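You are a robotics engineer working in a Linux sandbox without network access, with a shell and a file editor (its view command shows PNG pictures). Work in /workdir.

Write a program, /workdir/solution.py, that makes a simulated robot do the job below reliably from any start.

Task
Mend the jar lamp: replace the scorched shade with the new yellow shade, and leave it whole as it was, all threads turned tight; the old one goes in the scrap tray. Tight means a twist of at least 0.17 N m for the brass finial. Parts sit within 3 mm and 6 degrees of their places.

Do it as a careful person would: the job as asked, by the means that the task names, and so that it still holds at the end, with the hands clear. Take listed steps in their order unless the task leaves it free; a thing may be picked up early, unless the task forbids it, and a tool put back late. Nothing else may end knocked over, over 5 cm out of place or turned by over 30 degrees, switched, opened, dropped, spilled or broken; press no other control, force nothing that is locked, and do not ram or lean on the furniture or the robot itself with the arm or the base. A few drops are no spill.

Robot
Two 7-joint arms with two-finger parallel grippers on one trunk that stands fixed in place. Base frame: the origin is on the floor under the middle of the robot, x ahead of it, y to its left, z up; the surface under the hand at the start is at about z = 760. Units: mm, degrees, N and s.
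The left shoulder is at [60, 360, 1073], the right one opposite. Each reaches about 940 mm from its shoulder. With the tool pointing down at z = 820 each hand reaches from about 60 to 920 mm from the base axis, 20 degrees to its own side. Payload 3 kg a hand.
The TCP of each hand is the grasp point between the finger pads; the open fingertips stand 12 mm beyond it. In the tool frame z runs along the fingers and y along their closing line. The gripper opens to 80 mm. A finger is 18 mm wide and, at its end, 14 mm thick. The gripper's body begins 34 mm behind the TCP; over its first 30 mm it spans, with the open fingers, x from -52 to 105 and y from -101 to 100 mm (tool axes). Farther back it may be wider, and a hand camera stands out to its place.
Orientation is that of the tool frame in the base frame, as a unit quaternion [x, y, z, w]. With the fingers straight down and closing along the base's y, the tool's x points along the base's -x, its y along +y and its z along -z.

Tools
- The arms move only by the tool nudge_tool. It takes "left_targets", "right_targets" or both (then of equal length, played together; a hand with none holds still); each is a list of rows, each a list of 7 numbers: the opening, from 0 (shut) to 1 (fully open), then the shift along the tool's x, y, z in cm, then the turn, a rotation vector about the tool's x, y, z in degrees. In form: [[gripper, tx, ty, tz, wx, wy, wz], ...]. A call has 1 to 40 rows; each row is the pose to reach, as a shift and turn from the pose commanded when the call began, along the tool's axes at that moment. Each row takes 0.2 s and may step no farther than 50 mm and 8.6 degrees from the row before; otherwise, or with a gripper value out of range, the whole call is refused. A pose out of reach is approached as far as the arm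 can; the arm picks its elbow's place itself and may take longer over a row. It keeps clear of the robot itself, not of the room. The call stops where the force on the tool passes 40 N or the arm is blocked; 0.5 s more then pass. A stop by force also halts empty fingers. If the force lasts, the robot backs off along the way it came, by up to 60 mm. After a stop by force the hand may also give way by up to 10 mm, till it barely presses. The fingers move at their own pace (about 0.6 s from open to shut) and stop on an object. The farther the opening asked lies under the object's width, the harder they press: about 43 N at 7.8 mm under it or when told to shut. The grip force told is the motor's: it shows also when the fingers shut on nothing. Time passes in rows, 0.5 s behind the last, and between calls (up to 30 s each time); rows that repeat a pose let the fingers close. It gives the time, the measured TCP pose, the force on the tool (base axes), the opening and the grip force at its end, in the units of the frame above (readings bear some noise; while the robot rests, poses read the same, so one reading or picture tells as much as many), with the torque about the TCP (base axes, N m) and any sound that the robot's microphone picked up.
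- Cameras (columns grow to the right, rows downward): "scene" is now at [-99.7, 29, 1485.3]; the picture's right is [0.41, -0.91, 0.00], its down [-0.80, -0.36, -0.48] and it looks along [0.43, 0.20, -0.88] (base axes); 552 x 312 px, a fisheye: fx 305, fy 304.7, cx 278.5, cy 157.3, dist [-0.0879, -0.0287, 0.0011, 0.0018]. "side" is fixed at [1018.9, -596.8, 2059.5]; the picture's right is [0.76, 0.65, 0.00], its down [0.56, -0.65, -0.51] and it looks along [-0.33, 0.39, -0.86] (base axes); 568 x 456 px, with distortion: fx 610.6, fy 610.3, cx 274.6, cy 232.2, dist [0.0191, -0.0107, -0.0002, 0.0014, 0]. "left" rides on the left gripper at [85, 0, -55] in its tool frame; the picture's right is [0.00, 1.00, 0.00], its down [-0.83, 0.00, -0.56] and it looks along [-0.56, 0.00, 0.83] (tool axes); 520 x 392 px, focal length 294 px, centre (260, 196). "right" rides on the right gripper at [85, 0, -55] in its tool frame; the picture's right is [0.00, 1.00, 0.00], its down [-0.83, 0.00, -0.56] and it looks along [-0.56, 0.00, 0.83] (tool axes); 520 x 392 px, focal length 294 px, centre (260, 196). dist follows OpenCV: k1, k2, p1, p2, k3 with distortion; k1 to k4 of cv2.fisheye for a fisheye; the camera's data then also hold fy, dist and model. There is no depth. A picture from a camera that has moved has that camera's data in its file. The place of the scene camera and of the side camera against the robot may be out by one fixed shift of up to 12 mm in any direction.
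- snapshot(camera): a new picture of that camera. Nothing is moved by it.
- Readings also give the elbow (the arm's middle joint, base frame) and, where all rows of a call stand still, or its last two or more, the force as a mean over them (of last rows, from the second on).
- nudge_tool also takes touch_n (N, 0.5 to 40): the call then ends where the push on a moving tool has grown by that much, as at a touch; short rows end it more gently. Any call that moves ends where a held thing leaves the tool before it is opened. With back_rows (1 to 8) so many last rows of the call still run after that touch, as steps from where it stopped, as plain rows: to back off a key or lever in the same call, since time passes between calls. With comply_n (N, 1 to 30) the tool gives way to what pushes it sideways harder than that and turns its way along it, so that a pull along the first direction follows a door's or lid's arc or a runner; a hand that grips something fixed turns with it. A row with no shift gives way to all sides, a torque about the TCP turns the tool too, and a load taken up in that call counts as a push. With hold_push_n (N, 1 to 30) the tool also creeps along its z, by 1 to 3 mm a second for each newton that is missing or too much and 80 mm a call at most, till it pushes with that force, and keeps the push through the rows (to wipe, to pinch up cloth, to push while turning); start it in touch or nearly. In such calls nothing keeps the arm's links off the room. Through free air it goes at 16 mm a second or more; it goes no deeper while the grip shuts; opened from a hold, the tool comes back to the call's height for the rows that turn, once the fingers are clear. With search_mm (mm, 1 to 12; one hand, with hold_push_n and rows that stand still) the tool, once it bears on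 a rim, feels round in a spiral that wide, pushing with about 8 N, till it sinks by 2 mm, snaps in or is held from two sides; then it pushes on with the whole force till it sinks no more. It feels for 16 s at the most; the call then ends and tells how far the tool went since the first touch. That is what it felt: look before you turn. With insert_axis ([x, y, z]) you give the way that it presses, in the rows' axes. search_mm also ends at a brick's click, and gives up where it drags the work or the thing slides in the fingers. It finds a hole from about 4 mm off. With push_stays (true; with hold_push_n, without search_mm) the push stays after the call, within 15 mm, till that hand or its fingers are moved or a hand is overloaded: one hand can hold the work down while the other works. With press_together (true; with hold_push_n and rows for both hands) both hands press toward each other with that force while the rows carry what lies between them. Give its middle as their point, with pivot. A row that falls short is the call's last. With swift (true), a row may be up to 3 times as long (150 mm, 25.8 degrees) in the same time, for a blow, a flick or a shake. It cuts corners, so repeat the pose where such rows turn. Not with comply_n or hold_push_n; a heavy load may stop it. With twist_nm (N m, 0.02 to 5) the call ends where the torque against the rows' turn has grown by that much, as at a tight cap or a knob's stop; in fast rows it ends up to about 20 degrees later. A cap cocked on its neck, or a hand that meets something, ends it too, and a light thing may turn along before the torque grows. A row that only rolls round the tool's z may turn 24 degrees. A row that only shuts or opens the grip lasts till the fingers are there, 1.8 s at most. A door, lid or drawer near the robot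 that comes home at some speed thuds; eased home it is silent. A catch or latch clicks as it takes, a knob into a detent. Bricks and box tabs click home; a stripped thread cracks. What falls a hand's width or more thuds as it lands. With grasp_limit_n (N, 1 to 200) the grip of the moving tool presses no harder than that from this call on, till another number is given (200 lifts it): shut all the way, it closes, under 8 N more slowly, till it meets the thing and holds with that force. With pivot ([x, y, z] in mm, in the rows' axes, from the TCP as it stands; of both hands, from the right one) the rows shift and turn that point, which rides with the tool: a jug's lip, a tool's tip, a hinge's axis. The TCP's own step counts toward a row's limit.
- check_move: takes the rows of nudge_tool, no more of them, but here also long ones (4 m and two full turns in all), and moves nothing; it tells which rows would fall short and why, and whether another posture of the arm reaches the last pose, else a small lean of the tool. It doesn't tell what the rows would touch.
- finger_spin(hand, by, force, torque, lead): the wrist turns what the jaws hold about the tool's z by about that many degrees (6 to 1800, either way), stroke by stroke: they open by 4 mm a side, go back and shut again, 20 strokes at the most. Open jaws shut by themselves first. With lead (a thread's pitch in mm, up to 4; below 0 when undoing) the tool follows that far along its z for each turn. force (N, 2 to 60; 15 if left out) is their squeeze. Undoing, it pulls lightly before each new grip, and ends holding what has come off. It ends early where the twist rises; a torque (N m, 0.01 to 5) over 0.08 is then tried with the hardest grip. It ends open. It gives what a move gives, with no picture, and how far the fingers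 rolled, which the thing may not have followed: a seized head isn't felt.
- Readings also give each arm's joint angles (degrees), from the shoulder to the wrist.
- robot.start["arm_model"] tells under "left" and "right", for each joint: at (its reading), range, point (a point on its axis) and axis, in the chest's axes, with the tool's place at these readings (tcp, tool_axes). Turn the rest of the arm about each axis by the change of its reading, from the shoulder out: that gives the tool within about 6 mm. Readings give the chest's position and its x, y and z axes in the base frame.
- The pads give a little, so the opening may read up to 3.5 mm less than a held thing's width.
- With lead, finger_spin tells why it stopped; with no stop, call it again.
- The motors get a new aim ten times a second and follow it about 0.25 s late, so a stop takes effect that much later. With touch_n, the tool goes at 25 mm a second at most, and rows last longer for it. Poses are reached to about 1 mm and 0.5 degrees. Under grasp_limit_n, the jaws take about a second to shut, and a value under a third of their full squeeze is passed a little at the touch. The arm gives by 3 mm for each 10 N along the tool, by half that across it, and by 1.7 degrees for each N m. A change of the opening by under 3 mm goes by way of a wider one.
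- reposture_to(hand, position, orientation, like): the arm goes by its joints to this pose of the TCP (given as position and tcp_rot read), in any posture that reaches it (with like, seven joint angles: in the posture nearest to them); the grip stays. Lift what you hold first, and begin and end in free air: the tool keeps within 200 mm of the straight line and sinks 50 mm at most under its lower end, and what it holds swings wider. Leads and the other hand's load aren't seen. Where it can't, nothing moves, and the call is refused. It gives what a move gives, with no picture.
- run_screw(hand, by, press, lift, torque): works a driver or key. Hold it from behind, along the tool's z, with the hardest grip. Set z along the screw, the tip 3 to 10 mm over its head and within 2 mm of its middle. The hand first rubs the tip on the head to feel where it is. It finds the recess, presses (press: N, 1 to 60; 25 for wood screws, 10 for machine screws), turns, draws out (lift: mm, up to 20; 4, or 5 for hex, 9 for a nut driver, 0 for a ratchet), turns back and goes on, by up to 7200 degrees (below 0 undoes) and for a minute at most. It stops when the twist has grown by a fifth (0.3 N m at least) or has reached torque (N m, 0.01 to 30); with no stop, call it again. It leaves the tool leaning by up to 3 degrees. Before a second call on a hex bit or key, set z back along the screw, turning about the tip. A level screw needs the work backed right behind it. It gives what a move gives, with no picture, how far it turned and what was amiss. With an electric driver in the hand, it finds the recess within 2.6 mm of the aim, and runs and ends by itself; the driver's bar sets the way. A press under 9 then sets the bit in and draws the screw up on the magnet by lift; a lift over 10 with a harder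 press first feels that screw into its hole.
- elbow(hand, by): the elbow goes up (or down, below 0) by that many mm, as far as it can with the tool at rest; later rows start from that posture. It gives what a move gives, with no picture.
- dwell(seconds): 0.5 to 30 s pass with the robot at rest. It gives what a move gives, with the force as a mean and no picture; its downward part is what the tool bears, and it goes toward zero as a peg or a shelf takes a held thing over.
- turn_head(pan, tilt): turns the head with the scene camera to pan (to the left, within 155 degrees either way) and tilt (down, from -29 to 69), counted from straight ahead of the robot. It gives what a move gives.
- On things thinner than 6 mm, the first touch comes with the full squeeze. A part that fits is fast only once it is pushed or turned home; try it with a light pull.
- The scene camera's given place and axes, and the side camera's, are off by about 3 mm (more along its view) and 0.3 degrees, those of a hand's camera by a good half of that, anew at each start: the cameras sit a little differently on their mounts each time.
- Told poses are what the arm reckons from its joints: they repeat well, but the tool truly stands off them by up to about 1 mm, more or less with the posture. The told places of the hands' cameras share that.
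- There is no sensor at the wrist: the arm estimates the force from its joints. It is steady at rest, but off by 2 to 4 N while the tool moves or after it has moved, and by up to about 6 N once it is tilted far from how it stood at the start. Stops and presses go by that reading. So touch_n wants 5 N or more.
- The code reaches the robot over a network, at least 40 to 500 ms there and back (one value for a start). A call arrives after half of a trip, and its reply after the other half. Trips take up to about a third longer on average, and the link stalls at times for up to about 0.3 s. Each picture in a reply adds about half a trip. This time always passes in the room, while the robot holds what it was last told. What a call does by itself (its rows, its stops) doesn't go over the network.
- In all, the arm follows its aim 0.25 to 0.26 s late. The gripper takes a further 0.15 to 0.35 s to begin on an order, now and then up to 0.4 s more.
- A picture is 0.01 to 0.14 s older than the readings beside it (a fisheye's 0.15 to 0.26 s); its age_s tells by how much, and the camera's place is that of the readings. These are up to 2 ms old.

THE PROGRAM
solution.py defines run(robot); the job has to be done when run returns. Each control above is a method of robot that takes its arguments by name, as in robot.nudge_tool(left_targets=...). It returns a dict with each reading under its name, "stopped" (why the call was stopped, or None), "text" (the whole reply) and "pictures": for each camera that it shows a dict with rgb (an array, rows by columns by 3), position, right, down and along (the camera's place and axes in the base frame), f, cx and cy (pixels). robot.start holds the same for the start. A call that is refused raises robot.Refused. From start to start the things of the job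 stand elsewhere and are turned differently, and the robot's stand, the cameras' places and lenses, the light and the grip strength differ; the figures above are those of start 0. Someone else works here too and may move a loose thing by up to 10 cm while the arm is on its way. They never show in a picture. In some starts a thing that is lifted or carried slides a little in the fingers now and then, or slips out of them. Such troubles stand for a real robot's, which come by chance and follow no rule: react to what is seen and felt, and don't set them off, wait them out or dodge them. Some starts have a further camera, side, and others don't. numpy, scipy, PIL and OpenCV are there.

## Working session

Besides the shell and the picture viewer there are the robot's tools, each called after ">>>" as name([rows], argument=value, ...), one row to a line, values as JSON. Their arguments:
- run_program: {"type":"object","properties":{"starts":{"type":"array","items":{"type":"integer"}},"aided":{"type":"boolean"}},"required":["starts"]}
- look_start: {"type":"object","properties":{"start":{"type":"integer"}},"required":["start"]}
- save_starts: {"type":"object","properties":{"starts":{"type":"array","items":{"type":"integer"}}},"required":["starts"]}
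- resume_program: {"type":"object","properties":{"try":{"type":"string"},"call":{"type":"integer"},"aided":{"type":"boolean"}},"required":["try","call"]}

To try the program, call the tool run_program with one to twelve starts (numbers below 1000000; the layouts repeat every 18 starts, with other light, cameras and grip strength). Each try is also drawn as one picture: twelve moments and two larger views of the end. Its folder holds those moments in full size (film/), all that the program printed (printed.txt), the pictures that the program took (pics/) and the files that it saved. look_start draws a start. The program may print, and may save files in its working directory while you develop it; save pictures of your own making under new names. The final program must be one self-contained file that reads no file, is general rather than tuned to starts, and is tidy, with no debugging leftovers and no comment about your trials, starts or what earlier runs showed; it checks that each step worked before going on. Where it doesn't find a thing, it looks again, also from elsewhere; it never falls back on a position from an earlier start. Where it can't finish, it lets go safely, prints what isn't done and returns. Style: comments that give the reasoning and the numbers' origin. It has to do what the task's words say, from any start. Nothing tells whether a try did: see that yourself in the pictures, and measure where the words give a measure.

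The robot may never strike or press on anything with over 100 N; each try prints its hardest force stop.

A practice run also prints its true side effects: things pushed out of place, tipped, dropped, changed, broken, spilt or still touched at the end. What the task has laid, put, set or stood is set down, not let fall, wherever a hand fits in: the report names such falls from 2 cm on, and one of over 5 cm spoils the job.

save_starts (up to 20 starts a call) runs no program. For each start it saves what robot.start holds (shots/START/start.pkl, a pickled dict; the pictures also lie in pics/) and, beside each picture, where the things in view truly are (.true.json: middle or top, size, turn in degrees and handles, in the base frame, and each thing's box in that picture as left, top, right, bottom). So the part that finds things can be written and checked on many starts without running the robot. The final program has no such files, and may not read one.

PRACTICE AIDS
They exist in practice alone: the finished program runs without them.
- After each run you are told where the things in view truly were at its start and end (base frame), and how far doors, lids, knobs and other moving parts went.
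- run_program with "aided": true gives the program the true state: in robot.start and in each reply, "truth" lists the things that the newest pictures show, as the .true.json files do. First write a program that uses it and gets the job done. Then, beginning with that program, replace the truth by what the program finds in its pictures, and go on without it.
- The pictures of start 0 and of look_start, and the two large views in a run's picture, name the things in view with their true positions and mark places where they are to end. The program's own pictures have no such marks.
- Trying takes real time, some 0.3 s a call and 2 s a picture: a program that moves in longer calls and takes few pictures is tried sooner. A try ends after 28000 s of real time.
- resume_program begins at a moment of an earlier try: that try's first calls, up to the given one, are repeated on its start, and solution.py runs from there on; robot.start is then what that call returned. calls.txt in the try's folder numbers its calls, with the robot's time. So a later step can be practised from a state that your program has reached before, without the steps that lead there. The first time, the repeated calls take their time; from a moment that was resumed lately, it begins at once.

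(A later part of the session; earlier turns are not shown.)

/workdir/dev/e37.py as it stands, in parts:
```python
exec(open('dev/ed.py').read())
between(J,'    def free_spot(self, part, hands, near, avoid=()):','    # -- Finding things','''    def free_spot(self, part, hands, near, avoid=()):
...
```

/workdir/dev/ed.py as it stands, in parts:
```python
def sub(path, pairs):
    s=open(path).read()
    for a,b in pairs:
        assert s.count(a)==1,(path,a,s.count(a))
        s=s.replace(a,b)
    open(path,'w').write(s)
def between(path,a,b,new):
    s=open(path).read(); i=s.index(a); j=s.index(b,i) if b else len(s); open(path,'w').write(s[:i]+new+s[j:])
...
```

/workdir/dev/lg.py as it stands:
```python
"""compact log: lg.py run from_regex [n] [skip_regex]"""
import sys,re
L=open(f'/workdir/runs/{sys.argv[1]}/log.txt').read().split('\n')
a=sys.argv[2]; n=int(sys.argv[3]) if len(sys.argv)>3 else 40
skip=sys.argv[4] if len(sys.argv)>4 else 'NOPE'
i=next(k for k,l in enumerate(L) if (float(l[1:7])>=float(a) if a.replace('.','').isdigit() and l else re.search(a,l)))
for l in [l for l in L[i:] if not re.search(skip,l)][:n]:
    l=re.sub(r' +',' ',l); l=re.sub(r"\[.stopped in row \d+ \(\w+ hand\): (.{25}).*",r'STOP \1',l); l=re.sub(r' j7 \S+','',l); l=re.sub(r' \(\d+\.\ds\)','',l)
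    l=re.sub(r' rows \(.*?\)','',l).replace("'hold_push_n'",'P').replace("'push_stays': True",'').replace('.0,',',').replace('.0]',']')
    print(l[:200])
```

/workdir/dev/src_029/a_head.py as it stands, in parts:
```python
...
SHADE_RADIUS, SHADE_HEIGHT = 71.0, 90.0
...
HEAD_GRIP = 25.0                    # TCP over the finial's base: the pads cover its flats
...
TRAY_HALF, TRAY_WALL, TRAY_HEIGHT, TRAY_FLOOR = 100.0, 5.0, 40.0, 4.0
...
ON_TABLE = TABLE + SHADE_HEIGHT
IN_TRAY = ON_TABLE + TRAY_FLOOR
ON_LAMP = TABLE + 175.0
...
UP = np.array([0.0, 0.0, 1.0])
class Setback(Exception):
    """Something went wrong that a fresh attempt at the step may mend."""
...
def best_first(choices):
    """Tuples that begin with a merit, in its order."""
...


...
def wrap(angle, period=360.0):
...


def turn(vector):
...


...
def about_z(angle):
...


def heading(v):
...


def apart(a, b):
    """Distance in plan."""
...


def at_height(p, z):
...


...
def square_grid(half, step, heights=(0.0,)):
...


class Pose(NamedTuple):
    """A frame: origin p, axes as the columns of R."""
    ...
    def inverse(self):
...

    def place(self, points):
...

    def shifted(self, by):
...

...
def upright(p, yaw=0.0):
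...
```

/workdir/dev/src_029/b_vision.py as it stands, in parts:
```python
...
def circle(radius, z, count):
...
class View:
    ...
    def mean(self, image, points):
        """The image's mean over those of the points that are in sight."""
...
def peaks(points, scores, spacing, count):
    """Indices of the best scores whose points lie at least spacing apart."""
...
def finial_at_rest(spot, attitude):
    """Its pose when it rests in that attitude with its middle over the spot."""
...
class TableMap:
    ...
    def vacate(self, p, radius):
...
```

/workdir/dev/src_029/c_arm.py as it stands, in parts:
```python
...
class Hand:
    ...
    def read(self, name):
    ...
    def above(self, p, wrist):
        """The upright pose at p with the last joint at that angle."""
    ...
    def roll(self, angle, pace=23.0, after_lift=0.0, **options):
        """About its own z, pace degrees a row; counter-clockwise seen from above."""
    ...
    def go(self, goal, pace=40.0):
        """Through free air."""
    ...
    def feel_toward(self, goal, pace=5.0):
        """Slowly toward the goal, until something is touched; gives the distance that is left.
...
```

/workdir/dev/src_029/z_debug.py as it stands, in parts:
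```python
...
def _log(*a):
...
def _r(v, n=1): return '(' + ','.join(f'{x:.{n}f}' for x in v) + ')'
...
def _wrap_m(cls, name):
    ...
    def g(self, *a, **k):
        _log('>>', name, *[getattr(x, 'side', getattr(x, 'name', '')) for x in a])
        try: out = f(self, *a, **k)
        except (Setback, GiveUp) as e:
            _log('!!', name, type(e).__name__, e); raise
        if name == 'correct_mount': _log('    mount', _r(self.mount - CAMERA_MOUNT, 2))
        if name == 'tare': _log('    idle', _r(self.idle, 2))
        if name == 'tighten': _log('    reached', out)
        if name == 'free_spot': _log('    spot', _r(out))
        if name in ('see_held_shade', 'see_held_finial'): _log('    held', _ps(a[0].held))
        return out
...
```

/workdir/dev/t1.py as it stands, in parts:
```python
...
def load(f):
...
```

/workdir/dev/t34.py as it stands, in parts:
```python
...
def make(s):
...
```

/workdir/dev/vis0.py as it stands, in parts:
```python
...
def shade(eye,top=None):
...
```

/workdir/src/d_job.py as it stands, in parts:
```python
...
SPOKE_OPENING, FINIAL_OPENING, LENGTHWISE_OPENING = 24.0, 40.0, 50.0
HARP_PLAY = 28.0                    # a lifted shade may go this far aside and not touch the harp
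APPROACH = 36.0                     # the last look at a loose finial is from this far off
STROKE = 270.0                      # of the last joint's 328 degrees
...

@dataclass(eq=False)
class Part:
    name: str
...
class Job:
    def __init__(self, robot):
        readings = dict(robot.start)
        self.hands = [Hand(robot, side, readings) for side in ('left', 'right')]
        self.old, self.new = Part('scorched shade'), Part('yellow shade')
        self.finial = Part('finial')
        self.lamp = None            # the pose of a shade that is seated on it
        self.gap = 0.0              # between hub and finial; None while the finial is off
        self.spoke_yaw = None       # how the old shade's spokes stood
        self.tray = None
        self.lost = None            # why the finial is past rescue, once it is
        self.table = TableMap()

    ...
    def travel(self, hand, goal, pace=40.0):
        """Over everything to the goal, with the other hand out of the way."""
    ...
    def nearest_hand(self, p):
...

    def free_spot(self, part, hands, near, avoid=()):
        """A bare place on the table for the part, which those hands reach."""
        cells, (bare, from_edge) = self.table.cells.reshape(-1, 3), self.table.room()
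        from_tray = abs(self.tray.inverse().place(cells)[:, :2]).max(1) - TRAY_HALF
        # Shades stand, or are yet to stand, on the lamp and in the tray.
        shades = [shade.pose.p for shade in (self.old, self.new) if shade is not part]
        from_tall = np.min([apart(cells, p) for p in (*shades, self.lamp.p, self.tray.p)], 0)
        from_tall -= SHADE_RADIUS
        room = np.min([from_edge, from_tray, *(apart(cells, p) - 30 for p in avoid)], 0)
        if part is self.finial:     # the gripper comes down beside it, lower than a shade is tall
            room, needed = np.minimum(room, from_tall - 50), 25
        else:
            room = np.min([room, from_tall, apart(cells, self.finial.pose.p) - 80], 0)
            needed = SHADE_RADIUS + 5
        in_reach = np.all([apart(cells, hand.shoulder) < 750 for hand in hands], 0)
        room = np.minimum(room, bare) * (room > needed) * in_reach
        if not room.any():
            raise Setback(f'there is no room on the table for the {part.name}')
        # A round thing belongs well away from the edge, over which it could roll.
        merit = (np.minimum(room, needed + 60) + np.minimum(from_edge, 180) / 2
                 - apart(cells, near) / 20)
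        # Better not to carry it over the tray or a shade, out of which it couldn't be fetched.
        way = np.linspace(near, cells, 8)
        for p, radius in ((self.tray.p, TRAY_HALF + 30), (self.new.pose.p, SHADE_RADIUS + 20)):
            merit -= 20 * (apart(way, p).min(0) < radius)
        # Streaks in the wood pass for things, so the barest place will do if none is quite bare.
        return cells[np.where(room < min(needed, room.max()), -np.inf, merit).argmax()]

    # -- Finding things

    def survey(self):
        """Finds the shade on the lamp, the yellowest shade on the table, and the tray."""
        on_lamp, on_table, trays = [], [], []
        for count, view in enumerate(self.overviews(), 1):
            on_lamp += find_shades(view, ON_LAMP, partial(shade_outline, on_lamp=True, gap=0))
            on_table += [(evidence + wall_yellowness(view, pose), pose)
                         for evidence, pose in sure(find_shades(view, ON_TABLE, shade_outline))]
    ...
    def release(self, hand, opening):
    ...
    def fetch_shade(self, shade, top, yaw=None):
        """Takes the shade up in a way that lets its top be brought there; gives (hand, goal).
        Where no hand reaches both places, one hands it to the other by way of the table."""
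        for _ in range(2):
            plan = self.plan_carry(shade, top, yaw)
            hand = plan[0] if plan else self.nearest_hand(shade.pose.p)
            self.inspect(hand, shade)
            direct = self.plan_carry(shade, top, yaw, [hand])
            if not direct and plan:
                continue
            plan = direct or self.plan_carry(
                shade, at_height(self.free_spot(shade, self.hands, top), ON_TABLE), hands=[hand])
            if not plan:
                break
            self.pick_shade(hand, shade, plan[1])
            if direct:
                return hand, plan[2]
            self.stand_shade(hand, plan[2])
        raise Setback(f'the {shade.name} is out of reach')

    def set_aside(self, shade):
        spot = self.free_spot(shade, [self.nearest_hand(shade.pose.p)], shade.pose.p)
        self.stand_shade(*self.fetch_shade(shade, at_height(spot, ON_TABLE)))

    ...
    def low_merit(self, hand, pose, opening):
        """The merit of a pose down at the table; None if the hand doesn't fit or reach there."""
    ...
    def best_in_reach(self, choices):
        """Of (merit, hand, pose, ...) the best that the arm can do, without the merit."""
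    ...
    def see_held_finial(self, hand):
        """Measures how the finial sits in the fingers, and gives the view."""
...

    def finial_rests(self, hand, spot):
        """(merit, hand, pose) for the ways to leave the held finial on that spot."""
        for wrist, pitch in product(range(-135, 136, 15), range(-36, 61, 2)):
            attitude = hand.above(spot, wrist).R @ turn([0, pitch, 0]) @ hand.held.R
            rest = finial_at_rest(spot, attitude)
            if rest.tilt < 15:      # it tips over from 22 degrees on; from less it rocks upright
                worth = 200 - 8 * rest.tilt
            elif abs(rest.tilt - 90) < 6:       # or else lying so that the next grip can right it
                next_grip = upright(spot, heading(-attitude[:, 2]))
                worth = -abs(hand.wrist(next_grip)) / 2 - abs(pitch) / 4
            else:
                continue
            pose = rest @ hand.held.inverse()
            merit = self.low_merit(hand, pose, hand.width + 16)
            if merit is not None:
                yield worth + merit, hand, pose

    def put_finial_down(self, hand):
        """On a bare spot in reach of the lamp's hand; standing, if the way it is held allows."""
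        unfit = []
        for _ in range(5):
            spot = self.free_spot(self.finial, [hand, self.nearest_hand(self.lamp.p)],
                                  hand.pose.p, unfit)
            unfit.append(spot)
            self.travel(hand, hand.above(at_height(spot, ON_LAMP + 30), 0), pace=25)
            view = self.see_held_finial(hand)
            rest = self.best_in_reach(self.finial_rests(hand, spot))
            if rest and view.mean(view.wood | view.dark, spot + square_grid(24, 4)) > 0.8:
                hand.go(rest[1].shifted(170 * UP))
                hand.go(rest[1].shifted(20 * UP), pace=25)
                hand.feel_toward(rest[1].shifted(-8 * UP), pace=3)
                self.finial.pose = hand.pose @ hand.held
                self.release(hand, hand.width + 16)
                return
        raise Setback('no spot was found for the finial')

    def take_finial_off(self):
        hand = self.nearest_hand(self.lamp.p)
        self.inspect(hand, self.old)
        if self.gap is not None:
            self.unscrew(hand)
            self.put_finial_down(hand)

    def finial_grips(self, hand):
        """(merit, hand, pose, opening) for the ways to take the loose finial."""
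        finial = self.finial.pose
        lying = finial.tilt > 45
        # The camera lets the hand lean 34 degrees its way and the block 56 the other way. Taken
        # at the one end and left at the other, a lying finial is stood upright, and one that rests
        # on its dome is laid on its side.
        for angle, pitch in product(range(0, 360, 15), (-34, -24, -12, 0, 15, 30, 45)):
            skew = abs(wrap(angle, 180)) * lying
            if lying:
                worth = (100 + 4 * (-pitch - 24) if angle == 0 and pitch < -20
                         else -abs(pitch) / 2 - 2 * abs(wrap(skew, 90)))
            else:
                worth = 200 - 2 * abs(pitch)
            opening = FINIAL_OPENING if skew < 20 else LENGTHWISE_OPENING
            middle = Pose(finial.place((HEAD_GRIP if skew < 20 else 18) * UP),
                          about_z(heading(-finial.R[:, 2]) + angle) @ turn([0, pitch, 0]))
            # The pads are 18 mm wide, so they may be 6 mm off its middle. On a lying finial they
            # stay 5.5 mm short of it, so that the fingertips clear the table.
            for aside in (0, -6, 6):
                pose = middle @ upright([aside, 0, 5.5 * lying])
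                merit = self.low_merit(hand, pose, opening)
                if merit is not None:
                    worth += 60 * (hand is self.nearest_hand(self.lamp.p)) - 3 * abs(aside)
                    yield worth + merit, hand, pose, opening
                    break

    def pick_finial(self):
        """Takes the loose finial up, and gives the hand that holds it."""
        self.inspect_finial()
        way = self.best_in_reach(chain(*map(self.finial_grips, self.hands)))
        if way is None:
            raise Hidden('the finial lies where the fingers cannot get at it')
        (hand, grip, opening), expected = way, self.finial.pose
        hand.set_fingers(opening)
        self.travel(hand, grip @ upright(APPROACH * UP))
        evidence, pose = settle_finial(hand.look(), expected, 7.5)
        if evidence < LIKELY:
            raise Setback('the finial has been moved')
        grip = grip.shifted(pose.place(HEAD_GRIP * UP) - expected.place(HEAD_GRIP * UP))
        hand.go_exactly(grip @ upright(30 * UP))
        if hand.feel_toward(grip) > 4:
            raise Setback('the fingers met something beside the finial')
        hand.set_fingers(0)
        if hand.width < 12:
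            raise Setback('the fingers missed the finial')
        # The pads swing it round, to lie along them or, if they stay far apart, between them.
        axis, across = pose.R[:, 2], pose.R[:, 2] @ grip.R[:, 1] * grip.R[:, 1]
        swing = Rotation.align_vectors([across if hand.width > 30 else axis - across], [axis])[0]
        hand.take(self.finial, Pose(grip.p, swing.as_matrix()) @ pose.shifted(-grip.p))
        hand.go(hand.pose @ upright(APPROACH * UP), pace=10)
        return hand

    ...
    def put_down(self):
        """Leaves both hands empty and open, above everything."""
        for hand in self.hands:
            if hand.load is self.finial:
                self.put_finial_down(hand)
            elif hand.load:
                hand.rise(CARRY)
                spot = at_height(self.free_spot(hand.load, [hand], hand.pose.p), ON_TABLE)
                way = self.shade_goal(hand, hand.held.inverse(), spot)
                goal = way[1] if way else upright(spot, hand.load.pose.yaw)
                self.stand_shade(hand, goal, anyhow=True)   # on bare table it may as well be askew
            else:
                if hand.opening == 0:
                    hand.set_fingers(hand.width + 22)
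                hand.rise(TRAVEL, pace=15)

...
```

```bash
cd /workdir && grep -n "did not come down" runs/030_start312/log.txt | head -2; python3 dev/lg.py 030_start312 '>> seat_shade' 75 'snapshot|>> see_held|find_finial_on|free_spot|settle_shade 0.[0-4]' | cut -c1-190
```

```text
479:[ 403.3] !! lower_shade Setback the yellow shade did not come down onto its place
480:[ 403.3] !! seat_shade Setback the yellow shade did not come down onto its place
[ 384.9] >> seat_shade left 
[ 388.5] #234 l 9 -> (596.1,-2.7,1040.4) yaw -73.4 tilt 0.3 F (-1,1.2,0.4) Tz -0.12 w 2.5 41.4 
[ 388.5] TRUTH yellow shade ([583, 40, 1003], -163, 0)
[ 389.5] #235 l 1 -> (594.8,-2.8,1037.9) yaw -73.4 tilt 0.5 F (-1.3,0.9,1.2) Tz -0.1 w 2.5 41.0 
[ 389.5] TRUTH yellow shade ([582, 39, 1000], -163, 0)
[ 390.8] TRUTH yellow shade ([582, 40, 1000], -163, 0)
[ 390.8] held (-43.6,0.1,5.3) yaw 0.1 tilt 0.1
[ 394.7] #238 l 10 {'touch_n': 6.0} -> (594.3,-1.1,991.2) yaw -73.4 tilt 0.1 F (0.3,0.3,2.5) Tz 0.33 w 2.5 41.0 
[ 394.7] TRUTH yellow shade ([581, 41, 954], -163, 0)
[ 396] TRUTH yellow shade ([582, 41, 954], -163, 0)
[ 396] held (-43.6,0,5.3) yaw 0.0 tilt 0.1
[ 396] settle_saddle 0.60 (582.3,41.1,924.8) yaw -0.3 tilt 0.0
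[ 398.6] #241 l 3 -> (594.8,-0.2,949.1) yaw -73.4 tilt 0.1 F (-0.3,1.3,1.5) Tz 0.09 w 2.5 41.0 
[ 398.6] TRUTH yellow shade ([582, 42, 911], -163, 0)
[ 398.6] >> lower_shade left 
[ 400.3] #242 l 7 {'touch_n': 6.0} -> (594.9,-0.4,941.6) yaw -73.4 tilt 0.1 F (-1.9,1.1,2.7) Tz 0.24 w 2.5 41.1 STOP the force on the tool cha
[ 400.3] TRUTH yellow shade ([582, 42, 904], -163, 0)
[ 402] #243 l 5 {'touch_n': 6.0} -> (595.1,-0.4,939.2) yaw -73.3 tilt 0.4 F (0.2,0.9,1.3) Tz -0.05 w 2.5 41.3 STOP the force on the tool cha
[ 402] TRUTH yellow shade ([579, 44, 905], -163, 6)
[ 403.3] TRUTH yellow shade ([579, 44, 906], -163, 6)
[ 403.3] held (-42.1,-0.4,7.2) yaw 0.7 tilt 0.7
[ 403.3] !! lower_shade Setback the yellow shade did not come down onto its place
[ 403.3] !! seat_shade Setback the yellow shade did not come down onto its place
[ 403.3] !! fit_new_shade Setback the yellow shade did not come down onto its place
[ 403.3] >> recover
[ 403.3] >> put_down
[ 406.1] #246 l 5 -> (594.4,-0.1,1039.8) yaw -73.3 tilt 0.4 F (0,2.5,1.2) Tz -0.04 w 2.5 41.3 
[ 406.1] TRUTH yellow shade ([578, 44, 1006], -163, 6)
[ 406.1] spot (705,135,760.0)
[ 406.1] >> stand_shade left 
[ 408.5] #247 l 7 -> (726.2,98,1039.7) yaw -60.9 tilt 0.6 F (-1.3,0.4,1.2) Tz -0.12 w 2.5 41.1 
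[ 408.5] TRUTH yellow shade ([701, 138, 1005], -151, 5)
[ 410.5] #248 l 6 -> (725.9,99.1,898.0) yaw -60.5 tilt 0.8 F (-1,1,3.2) Tz 0.12 w 2.5 40.9 
[ 410.5] TRUTH yellow shade ([701, 139, 864], -151, 5)
[ 412] TRUTH yellow shade ([700, 139, 864], -151, 6)
[ 412] held (-43.6,0.1,8.9) yaw 1.0 tilt 2.0
[ 412] >> lower_shade left 
[ 418.1] #251 l 20 {'touch_n': 6.0} -> (726.5,96.6,844.0) yaw -60.9 tilt 2.0 F (-0.7,1.3,2.0) Tz -0.01 w 2.5 41.1 STOP the force on the tool cha
[ 418.1] TRUTH yellow shade ([703, 136, 809], -151, 3)
[ 419.4] settle_shade 0.54 (705.3,134.6,852.5) yaw -60.9 tilt 2.3
[ 419.4] held (-43.5,0.3,9.1) yaw -0.1 tilt 4.0
[ 419.4] >> release left 
[ 422.1] #254 l 1 -> (726.5,96.5,844.2) yaw -60.9 tilt 2.0 F (-0.6,1.6,2.7) Tz 0.0 w 23.6 0.0 
[ 422.1] TRUTH yellow shade ([702, 137, 805], -151, 0)
[ 423.7] #255 l 3 -> (724.5,96.3,889.4) yaw -60.9 tilt 2.1 F (1.2,0.5,2.2) Tz 0.01 w 23.6 0.0 
[ 423.7] >> fit_new_shade
[ 423.7] >> inspect_bare_lamp left
[ 425.7] #256 l 6 -> (724.8,96.5,1014.2) yaw -60.9 tilt 2.0 F (0.1,1.4,1.5) Tz -0.03 w 23.6 0.0 
[ 427.5] #257 l 4 -> (582,40.9,1016.6) yaw -61.3 tilt 0.3 F (0.4,0.9,2.1) Tz 0.08 w 23.6 0.1 
[ 428.6] #258 l 1 -> (583.2,41.6,1014.1) yaw -60.8 tilt 0.1 F (-0.7,0.4,1.3) Tz 0.16 w 23.6 0.0 
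[ 430] settle_saddle 0.67 (582.1,40,924.8) yaw -1.5 tilt 0.0
[ 430] >> fetch_shade yellow shade 
[ 430] >> inspect left yellow shade
[ 432.2] #261 l 4 -> (704.1,135.5,1015.3) yaw -60.8 tilt 0.3 F (-0.8,0.9,1.9) Tz 0.04 w 23.6 0.1 
[ 433.8] #262 l 3 -> (705.8,135.1,911.3) yaw -60.8 tilt 0.3 F (0.4,1.3,1.4) Tz -0.02 w 23.6 0.0 
[ 435.1] >> spot_shade yellow shade
[ 435.1] settle_shade 0.80 (701.1,136.5,849.9) yaw -61.1 tilt 0.6
[ 435.1] >> pick_shade left yellow shade 
[ 437.7] #265 l 5 -> (705.4,135.4,1015.4) yaw -60.8 tilt 0.3 F (1.6,2.8,1.9) Tz -0.01 w 23.6 0.0 
[ 437.7] TRUTH kit box lid ([1072, 211, 914], None, None)
[ 441.8] #266 l 16 -> (725,174.4,1015.0) yaw 59.0 tilt 0.1 F (0.7,1.1,2.3) Tz 0.01 w 23.6 0.1 
[ 443.4] #267 l 4 -> (724.2,175.7,888.1) yaw 59.0 tilt 0.3 F (0.2,0.7,2.3) Tz -0.07 w 23.6 0.0 
[ 444.8] >> spot_shade yellow shade
[ 444.8] settle_shade 0.85 (701.9,136.7,850.0) yaw -61.5 tilt 0.6
[ 446.6] #270 l 1 -> (726.3,175.1,867.2) yaw 58.4 tilt 0.4 F (0.5,0.6,3.1) Tz 0.09 w 23.6 0.1 
[ 448.4] #271 l 5 {'touch_n': 6.0} -> (724.5,175.1,842.8) yaw 58.4 tilt 0.1 F (0,2.3,1.4) Tz 0.16 w 23.6 0.1 
[ 449.9] #272 l 1 -> (724.4,175.4,842.6) yaw 58.6 tilt 0.1 F (1.1,2,1.7) Tz 0.1 w 2.5 40.8 
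[ 449.9] TRUTH yellow shade ([702, 137, 805], -152, 0)
[ 451.8] #273 l 5 -> (724.6,175.4,863.0) yaw 58.4 tilt 0.1 F (-1.3,0.6,0.9) Tz -0.08 w 2.5 41.3 
[ 451.8] TRUTH yellow shade ([702, 137, 825], -152, 0)
[ 455.1] #274 l 12 -> (725.3,174.8,1039.8) yaw 58.4 tilt 0.1 F (0.3,0.9,1.6) Tz -0.12 w 2.5 40.9 
[ 455.1] TRUTH yellow shade ([702, 136, 1002], -152, 0)
[ 456.4] settle_shade 0.64 (702.2,136.9,1046.8) yaw -62.0 tilt 0.4
[ 456.4] held (-44.3,-0.1,6.9) yaw -120.5 tilt 0.4
[ 456.4] >> seat_shade left 
```

```bash
cd /workdir && python3 - <<'E'
exec(open('dev/ed.py').read())
between(J,"    def free_spot(self","    # -- Finding things",'''    def free_spots(self, part, hands, near):
        """Some bare places on the table for the part, which those hands reach; the best first."""
        cells, (bare, from_edge) = self.table.cells.reshape(-1, 3), self.table.room()
        from_tray = abs(self.tray.inverse().place(cells)[:, :2]).max(1) - TRAY_HALF
        # Shades stand, or are yet to stand, on the lamp and in the tray.
        shades = [shade.pose.p for shade in (self.old, self.new) if shade is not part]
        from_tall = np.min([apart(cells, p) for p in (*shades, self.lamp.p, self.tray.p)], 0)
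        from_tall -= SHADE_RADIUS
        room = np.minimum(from_edge, from_tray)
        if part is self.finial:     # the gripper comes down beside it, lower than a shade is tall
            room, needed = np.minimum(room, from_tall - 50), 25
        else:
            room = np.min([room, from_tall, apart(cells, self.finial.pose.p) - 80], 0)
            needed = SHADE_RADIUS + 5
        fit = np.all([room > needed, *(apart(cells, hand.shoulder) < 750 for hand in hands)], 0)
        if not fit.any():
            raise Setback(f'there is no room on the table for the {part.name}')
        # Streaks in the wood pass for things, so the barest place will do if none is quite bare.
        spare = np.minimum(room, bare) - needed
        merit = np.clip(spare, 0, 60) + 20 * np.minimum(spare, 0) - apart(cells, near) / 20
        # A round thing belongs well away from the edge, over which it could roll.
        merit += np.minimum(from_edge, 180) / 2
        # Better not to carry it over the tray or a shade, out of which it couldn't be fetched.
        way = np.linspace(near, cells, 8)
        for p, radius in ((self.tray.p, TRAY_HALF + 30), (self.new.pose.p, SHADE_RADIUS + 20)):
            merit -= 20 * (apart(way, p).min(0) < radius)
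        return cells[peaks(cells, (merit - merit.min() + 1) * fit, 55, 8)]

''')
sub(J,[("""                shade, at_height(self.free_spot(shade, self.hands, top), ON_TABLE), hands=[hand])
""","""                shade, self.free_spots(shade, self.hands, top)[0] + SHADE_HEIGHT * UP, hands=[hand])
"""),
("""        spot = self.free_spot(shade, [self.nearest_hand(shade.pose.p)], shade.pose.p)
""","""        spot = self.free_spots(shade, [self.nearest_hand(shade.pose.p)], shade.pose.p)[0]
"""),
("""                spot = at_height(self.free_spot(hand.load, [hand], hand.pose.p), ON_TABLE)
""","""                spot = at_height(self.free_spots(hand.load, [hand], hand.pose.p)[0], ON_TABLE)
"""),
("""        self.lost = None            # why the finial is past rescue, once it is
""","""        self.laid_at = []           # spots on which the finial was laid on its side
        self.lost = None            # why the finial is past rescue, once it is
"""),
])
between(J,"    def finial_rests(self","    def take_finial_off",'''    def finial_rests(self, hand, spot):
        """(merit, hand, pose) for the ways to leave the held finial on that spot."""
        untried = all(apart(spot, other) > 30 for other in self.laid_at)
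        for wrist, pitch in product(range(-135, 136, 15), range(-36, 61, 2)):
            attitude = hand.above(spot, wrist).R @ turn([0, pitch, 0]) @ hand.held.R
            rest = finial_at_rest(spot, attitude)
            if rest.tilt < 15:      # it tips over from 22 degrees on; from less it rocks upright
                worth = 400 - 8 * rest.tilt
            elif abs(rest.tilt - 90) < 5:       # or else lying, best so that it can be righted
                righting = untried and self.low_merit(hand, *finial_grip(rest, 0, RIGHTING_LEAN))
                worth = (130 + righting if righting else 0) - abs(pitch) / 4
            elif pitch % 18 == 0:               # or else as it comes, to settle by itself
                worth = -100 - abs(rest.tilt - 90)
            else:
                continue
            pose = rest @ hand.held.inverse()
            merit = self.low_merit(hand, pose, hand.width + 16)
            if merit is not None:
                yield worth + merit, hand, pose

    def put_finial_down(self, hand):
        """On a bare spot in reach of the lamp's hand; standing, if the way it is held allows."""
        spots = self.free_spots(self.finial, [hand, self.nearest_hand(self.lamp.p)], hand.pose.p)
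        spots = best_first((max((way[0] for way in self.finial_rests(hand, spot)), default=-500)
                            - 15 * rank, spot) for rank, spot in enumerate(spots))[:4]
        for count, (_, spot) in enumerate(spots + spots[:1]):
            self.travel(hand, hand.above(at_height(spot, ON_LAMP + 30), 0), pace=25)
            view = self.see_held_finial(hand)
            rest = self.best_in_reach(self.finial_rests(hand, spot))
            if rest and view.mean(view.wood | view.dark, spot + square_grid(24, 4)) > 0.8:
                break
        # If no spot passes, the first one has to do: it is felt for, like any other.
        goal = rest[1] if rest else hand.above(spot + HEAD_GRIP * UP, 0)
        hand.go(goal.shifted(170 * UP))
        hand.go(goal.shifted(20 * UP), pace=25)
        hand.feel_toward(goal.shifted(-8 * UP), pace=3)
        self.finial.pose = hand.pose @ hand.held
        if self.finial.pose.tilt > 45:
            self.laid_at.append(spot)
        self.release(hand, hand.width + 16)

''')
sub(J,[("""        for count, (_, spot) in enumerate(spots + spots[:1]):
""","""        for _, spot in spots + spots[:1]:
""")])
between(J,"    def finial_grips(self","    def pick_finial",'''    def finial_grips(self, hand):
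        """(merit, hand, pose, opening) for the ways to take the loose finial."""
        finial = self.finial.pose
        for angle, pitch in product(range(0, 360, 15), (RIGHTING_LEAN, -24, -12, 0, 15, 30, 45)):
            if finial.tilt < 45:
                worth = 200 - 2 * abs(pitch)
            elif angle == 0 and pitch < -20:
                worth = 100 + 4 * (-pitch - 24)
            else:
                worth = -abs(pitch) / 2 - 2 * abs(wrap(angle, 90))
            worth += 60 * (hand is self.nearest_hand(self.lamp.p))
            for aside in (0, -6, 6):        # the pads are 18 mm wide
                grip = finial_grip(finial, angle, pitch, aside)
                merit = self.low_merit(hand, *grip)
                if merit is not None:
                    yield worth + merit - 3 * abs(aside), hand, *grip
                    break

''')
sub(J,[("""APPROACH = 36.0 ""","""# The camera lets the hand lean 34 degrees its way at the table, and the block 56 the other way.
# Taken at the one end and left at the other, a lying finial is stood upright, and one that rests
# on its dome is laid on its side.
RIGHTING_LEAN = -34
APPROACH = 36.0 """),
("""@dataclass(eq=False)
class Part:""","""def finial_grip(finial, angle, pitch, aside=0.0):
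    \"\"\"(hand pose, opening) on a loose finial: turned by angle from its axis, leaning by pitch.
    On a lying one the pads stay 5.5 mm short of its middle, so that their tips clear the table.\"\"\"
    lying = finial.tilt > 45
    lengthwise = lying and abs(wrap(angle, 180)) > 20
    middle = Pose(finial.place((18 if lengthwise else HEAD_GRIP) * UP),
                  about_z(heading(-finial.R[:, 2]) + angle) @ turn([0, pitch, 0]))
    return (middle @ upright([aside, 0, 5.5 * lying]),
            LENGTHWISE_OPENING if lengthwise else FINIAL_OPENING)


@dataclass(eq=False)
class Part:""")])
sub('src/z_debug.py',[("if name == 'free_spot': _log('    spot', _r(out))","if name == 'free_spots': _log('    spots', *[_r(o[:2], 0) for o in out])")])
E
awk 'length>100' src/[a-y]_*.py; ./build.sh; cat dev/t34.py dev/t41.py dev/ld.py
```

```text
1774 solution.py
exec(open('/workdir/dev/ld.py').read())
import re,json
class Fake:
    class Refused(Exception): pass
    def __init__(s,start): s.start=start
def make(s):
    d=pickle.load(open(f'/workdir/runs/028_start{s}/view_001.pkl','rb'))
    job=Job(Fake(d['hands']))
    for k in (0,1):
        v,t=new_view(f'/workdir/runs/028_start{s}/view_{k:03d}.pkl'); job.table.add(v)
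    L=open(f'/workdir/runs/028_start{s}/log.txt').read()
    def best(rx):
        c=[(float(e),upright([float(x) for x in p.split(',')],float(y))) for e,p,y in re.findall(r'([\d.]+) \(([^)]*)\) yaw (\S+)',' '.join(re.findall(rx,L[:L.index('>> take_finial_off')])))]
        return best_first(c)
    sh=best(r'find_shades .*')
    job.lamp=next(p for e,p in sh if p.p[2]>900); job.new.pose=next(p for e,p in sh if p.p[2]<900); job.old.pose=job.lamp
    job.tray=best(r'find_tray .*')[0][1]; job.finial.pose=job.lamp
    return job
if __name__=='__main__':
  rng=np.random.default_rng(0); ims=[]
  for s in (307,310,313,314,316,317):
    job=make(s); home=job.new.pose
    tray_shade=upright(at_height(job.tray.p,IN_TRAY)); far=upright([0,2000,850])
    im=np.zeros(job.table.wood.shape+(3,),np.uint8); im[job.table.wood|job.table.shadow]=(60,60,60)
    im=cv2.resize(im,None,fx=3,fy=3,interpolation=cv2.INTER_NEAREST); cnt=[0]*4
    for p in square_grid(220,27.5,[772])+at_height(job.lamp.p,0):
        if apart(p,job.lamp.p)>230 or apart(p,job.lamp.p)<66 or abs(job.tray.inverse().place(p)[:2]).max()<112: continue
        ly=Pose(p,about_z(rng.uniform(0,360))@turn([0,90,0])); job.finial.pose=Pose(ly.place(-20*UP),ly.R)
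        for k,(n,o) in enumerate(((job.lamp,tray_shade),(far,tray_shade),(far,far),(None,None))):
            if n is None: break
            job.new.pose,job.old.pose=n,o
            if next(chain(*map(job.finial_grips,job.hands)),None): break
        cnt[k]+=1
        cv2.circle(im,(int((p[1]+800)/5*3),int((p[0]-250)/5*3)),5,[(0,200,0),(0,220,255),(255,120,0),(0,0,255)][k],-1)
    print(s,cnt,flush=True)
    im=im[::-1,::-1][:,230:730].copy(); cv2.putText(im,str(s),(5,20),0,0.6,(255,255,255),1); ims.append(im)
  cv2.imwrite('/workdir/v/m.png',np.vstack([np.hstack(ims[i:i+3]) for i in range(0,6,3)]))
__name__='x'
exec(open('/workdir/dev/t34.py').read())
ims=[]
for s in range(306,318):
    job=make(s); T=job.table; hand=job.nearest_hand(job.lamp.p)
    p=job.free_spot(job.finial,[hand],job.lamp.p)
    room,edge=[a.reshape(T.wood.shape) for a in T.room()]; i,j=int((p[0]-250)/5),int((p[1]+800)/5)
    im=np.zeros(T.wood.shape+(3,),np.uint8); im[T.shadow]=(60,60,60); im[T.wood]=(40,90,150)
    c=lambda p:(int((p[1]+800)/5),int((p[0]-250)/5))
    cv2.circle(im,c(p),2,(255,0,255),-1); cv2.circle(im,c(job.lamp.p),14,(255,255,0),1); cv2.circle(im,c(job.new.pose.p),14,(0,255,255),1)
    # where the shades would be set aside
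    job.finial.pose=upright(job.lamp.p+[0,-110,-175]); T.vacate(job.new.pose.p,71); job.new.pose=job.lamp; job.old.pose=upright(at_height(job.tray.p,IN_TRAY))
    q=job.free_spot(job.new,[hand],job.lamp.p); cv2.circle(im,c(q),14,(0,255,0),1); job.new.pose=upright(at_height(q,ON_TABLE))
    q=job.free_spot(job.old,[job.nearest_hand(job.tray.p)],job.tray.p); cv2.circle(im,c(q),14,(0,0,255),1)
    im=cv2.resize(im[::-1,::-1],None,fx=1.55,fy=1.55,interpolation=cv2.INTER_NEAREST); cv2.putText(im,f'{s} room {room[i,j]:.0f} edge {edge[i,j]:.0f}',(5,240),0,0.6,(255,255,255),1); ims.append(im)
cv2.imwrite('/workdir/v/m.png',np.vstack([np.hstack(ims[i:i+3]) for i in range(0,12,3)]))
import sys,glob,pickle,importlib,time
sys.path.insert(0,'/workdir/dev')
_ns={}
import os
for f in sorted(glob.glob('/workdir/src/[a-y]_*.py')): exec(compile(open(f).read(),f,'exec'),globals())
CAMT=np.array([[0,1,0],[-0.8274,0,-0.5615],[-0.5615,0,0.8274]])
def fingers_(w):
    out=[]
    for s in (1,-1):
        for secs in ((((-10,10),(0,15),9),((-10,10),(0,15),-10)),(((-10,10),(4,15),-8),((-12,12),(14,30),-36))):
            out.append(np.array([[x,s*(w/2+y),z] for xs,ys,z in secs for x in xs for y in ys],float))
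    return out
def old_view(f,off=(0,0,0)):
    d=pickle.load(open(f,'rb')); pic=d['pic']; h='left' if '_left_' in f else 'right'; rep=d['rep']
    tool=Pose(np.array(rep[h+'_position'],float),Rotation.from_quat(rep[h+'_tcp_rot']).as_matrix())
    v=View(pic,tool.place(np.array([85,0,-55.])+off),[tool.place(p) for p in fingers_(rep[h+'_gripper_width'])])
    v.rgb=pic['rgb']; v.tool=tool
    return v,d['truth']
def draw(view,items,sc=2,box=None):
    im=view.rgb[:,:,::-1].astype(np.float32)*(0.6+0.4*view.clear[...,None])
    im=cv2.resize(im.astype(np.uint8),None,fx=sc,fy=sc,interpolation=cv2.INTER_CUBIC)
    for shape,pose in items:
        for u in view.project(view.outline(shape,pose)[0]): cv2.circle(im,tuple(int(v) for v in np.round((u+0.5)*sc-0.5)),1,(255,0,255),-1)
    if box: im=im[box[1]*sc:box[3]*sc,box[0]*sc:box[2]*sc]
    return im
def new_view(f):
    d=pickle.load(open(f,'rb')); hp=Pose(*d['hand'])
    v=View(d['pic'],d['eye'],[hp.place(p) for p in finger_pieces(d['width'])]); v.rgb=np.asarray(d['pic']['rgb']); v.hand=hp; v.width=d['width']
    return v,d['truth']
```

```bash
cd /workdir && cat > dev/t42.py <<'E'
__name__='x'
exec(open('/workdir/dev/t34.py').read())
ims=[]
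def ranked(job,hand,near):
    spots=job.free_spots(job.finial,[hand],near)
    return best_first((max((w[0] for w in job.finial_rests(hand,s)),default=-500)-15*r,s) for r,s in enumerate(spots)),spots
for s in range(306,318):
    job=make(s); T=job.table; hand=job.nearest_hand(job.lamp.p)
    hand.held=upright(-25*UP); t0=time.process_time()
    r,spots=ranked(job,hand,job.lamp.p); dt=time.process_time()-t0; p=r[0][1]
    room,edge=[a.reshape(T.wood.shape) for a in T.room()]; i,j=int((p[0]-250)/5),int((p[1]+800)/5)
    im=np.zeros(T.wood.shape+(3,),np.uint8); im[T.shadow]=(60,60,60); im[T.wood]=(40,90,150)
    c=lambda p:(int((p[1]+800)/5),int((p[0]-250)/5))
    for q in spots: cv2.circle(im,c(q),1,(255,255,255),-1)
    cv2.circle(im,c(p),3,(255,0,255),-1); cv2.circle(im,c(job.lamp.p),14,(255,255,0),1); cv2.circle(im,c(job.new.pose.p),14,(0,255,255),1)
    T.vacate(job.new.pose.p,71); job.new.pose=job.lamp; job.old.pose=upright(at_height(job.tray.p,IN_TRAY))
    out=[]
    ly=finial_at_rest(p,turn([0,90,0]))
    for ang,pitch,col in ((0,0,(0,255,0)),(180,0,(255,0,0)),(90,0,(0,0,255)),(0,-34,(0,255,255))):
        hand.held=finial_grip(ly,ang,pitch)[0].inverse()@ly
        rr,_=ranked(job,hand,p); out.append((round(rr[0][0]),rr[0][1][:2].astype(int).tolist())); cv2.circle(im,c(rr[0][1]),5+len(out),col,1)
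    print(s,f'{dt:.1f}s',round(r[0][0]),p[:2],'first',spots[0][:2],out)
    im=cv2.resize(im[::-1,::-1],None,fx=1.55,fy=1.55,interpolation=cv2.INTER_NEAREST); cv2.putText(im,f'{s} room {room[i,j]:.0f} edge {edge[i,j]:.0f}',(5,240),0,0.6,(255,255,255),1); ims.append(im)
cv2.imwrite('/workdir/v/m.png',np.vstack([np.hstack(ims[i:i+3]) for i in range(0,12,3)]))
E
python3 dev/t42.py
```

```text
306 2.2s 468 [ 760. -140.] first [ 760. -140.] [(234, [730, -510]), (221, [595, 165]), (69, [760, -140]), (424, [730, -510])]
307 2.2s 464 [ 730. -265.] first [ 730. -265.] [(242, [730, -265]), (249, [730, -265]), (67, [730, -265]), (451, [715, -510])]
308 2.3s 455 [595. -30.] first [680.  10.] [(244, [650, -30]), (244, [650, -30]), (70, [595, -30]), (463, [595, -30])]
309 2.2s 451 [710. 135.] first [710. 135.] [(257, [710, 135]), (258, [710, 135]), (68, [710, 135]), (469, [710, 135])]
310 2.1s 470 [695.  15.] first [695.  15.] [(231, [695, 15]), (229, [695, 15]), (70, [695, 15]), (458, [695, 15])]
311 2.2s 455 [625. 540.] first [705. 165.] [(269, [625, 540]), (266, [625, 540]), (70, [625, 540]), (464, [625, 540])]
312 2.3s 461 [765. 105.] first [765. 105.] [(254, [660, 395]), (251, [660, 395]), (68, [765, 105]), (453, [660, 395])]
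313 1.9s 468 [ 775. -150.] first [ 775. -150.] [(237, [600, 160]), (236, [600, 160]), (68, [775, -150]), (433, [600, 160])]
314 2.1s 455 [ 800. -245.] first [ 800. -245.] [(222, [620, 105]), (221, [620, 105]), (58, [800, -245]), (393, [620, 105])]
315 2.2s 470 [590. -65.] first [590. -65.] [(261, [590, -65]), (262, [590, -65]), (70, [590, -65]), (454, [590, -65])]
316 2.1s 463 [790. 190.] first [790. 190.] [(269, [790, 220]), (266, [790, 220]), (70, [790, 220]), (467, [790, 220])]
317 2.0s 470 [785. 170.] first [785. 170.] [(269, [785, 170]), (244, [760, 220]), (70, [785, 170]), (464, [785, 170])]
```

View /workdir/v/m.png

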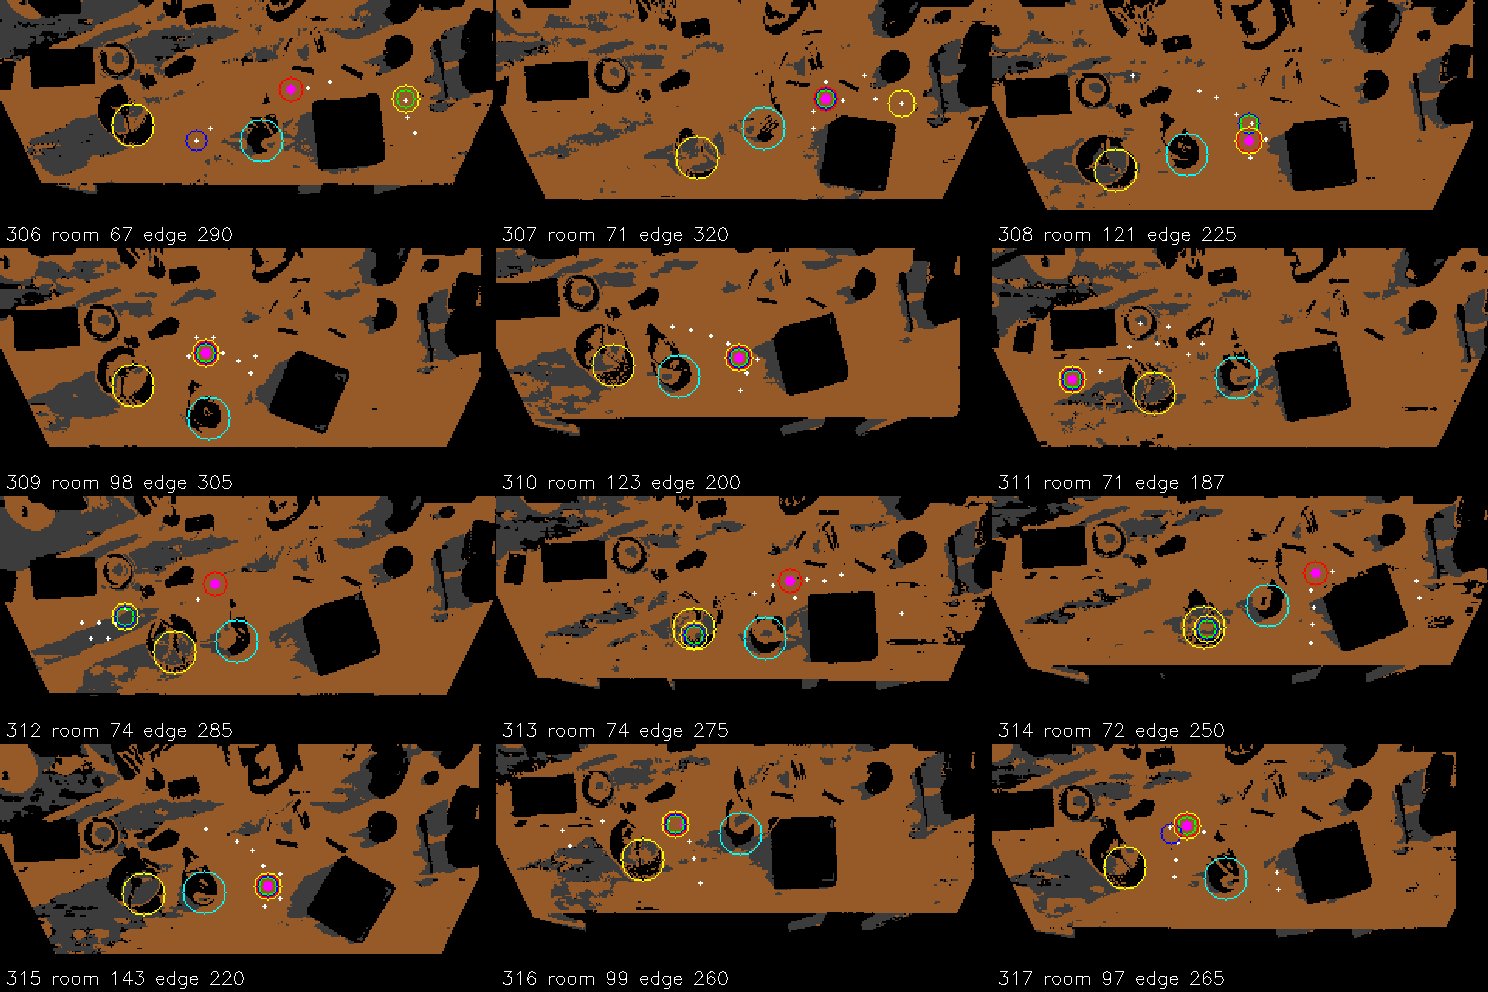

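```bash
cd /workdir && python3 - <<'E'
import json,glob
for s in range(18):
    T={}
    for f in sorted(glob.glob(f'shots/{s}/pics/*true.json')):
        d=json.load(open(f)); th=d['things'] if isinstance(d,dict) else d
        for t in th:
            if 'size' in t and 'centre' in t: T[(t['name'],tuple(t['centre']))]=t
    lamp=[k[1] for k in T if k[0]=='blue jar lamp']
    print(s,'lamp',lamp[:1],[(k[0],[int(x) for x in k[1][:2]],[int(x) for x in t['size']],t['foot_top_z'][1]) for k,t in T.items() if t.get('foot_top_z',[0,0])[1]>800 and k[0] not in('blue jar lamp','yellow shade','scorched shade','brass finial','clothes peg') and k[1][0]<1000] if s in (0,2,4,8,14) else '')
    if s==0:
        for k,t in T.items(): print('    ',k,t['size'],t.get('yaw'),t.get('foot_top_z'))
E
```

```text
0 lamp [(601.0, -41.0, 849.0)] []
     ('blue jar lamp', (601.0, -41.0, 849.0)) [108.0, 108.0, 179.0] -105.0 [760.0, 939.0]
     ('yellow shade', (648.0, 373.0, 805.0)) [142.0, 142.0, 90.0] -134.0 [760.0, 850.0]
     ('brass finial', (601.0, -41.0, 944.0)) [25.0, 25.0, 35.0] -105.0 [927.0, 962.0]
     ('scorched shade', (601.0, -41.0, 890.0)) [142.0, 142.0, 90.0] -105.0 [845.0, 935.0]
     ('scrap tray', (611.0, -317.0, 780.0)) [200.0, 200.0, 40.0] -84.0 [760.0, 800.0]
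1 lamp [(638.0, -61.0, 849.0)] 
2 lamp [(553.0, 173.0, 849.0)] []
3 lamp [(505.0, 131.0, 849.0)] 
4 lamp [(637.0, 214.0, 849.0)] []
5 lamp [(631.0, 14.0, 849.0)] 
6 lamp [(583.0, 39.0, 849.0)] 
7 lamp [(586.0, -64.0, 849.0)] 
8 lamp [(696.0, -86.0, 849.0)] []
9 lamp [(573.0, 141.0, 849.0)] 
10 lamp [(757.0, 16.0, 849.0)] 
11 lamp [(615.0, 48.0, 849.0)] 
12 lamp [(773.0, -45.0, 849.0)] 
13 lamp [(699.0, 15.0, 849.0)] 
14 lamp [(804.0, -77.0, 849.0)] []
15 lamp [(674.0, -45.0, 849.0)] 
16 lamp [(611.0, 44.0, 849.0)] 
17 lamp [(749.0, 0.0, 849.0)] 
```

```bash
cd /workdir && cat dev/vw.py; python3 dev/vw.py 030_start306 2 1.4 0 1
```

```text
"""montage of views: vw.py run cols scale n n n"""
import sys,pickle,numpy as np,cv2
run,cols,sc=sys.argv[1],int(sys.argv[2]),float(sys.argv[3])
ims=[]
for n in sys.argv[4:]:
    d=pickle.load(open(f'/workdir/runs/{run}/view_{int(n):03d}.pkl','rb'))
    im=cv2.resize(np.asarray(d['pic']['rgb'])[:,:,::-1].copy(),None,fx=sc,fy=sc,interpolation=cv2.INTER_CUBIC)
    cv2.putText(im,str(n),(5,20),0,0.7,(255,0,255),2); ims.append(im)
while len(ims)%cols: ims.append(0*ims[0])
cv2.imwrite('/workdir/v/m.png',np.vstack([np.hstack(ims[i:i+cols]) for i in range(0,len(ims),cols)]))
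```

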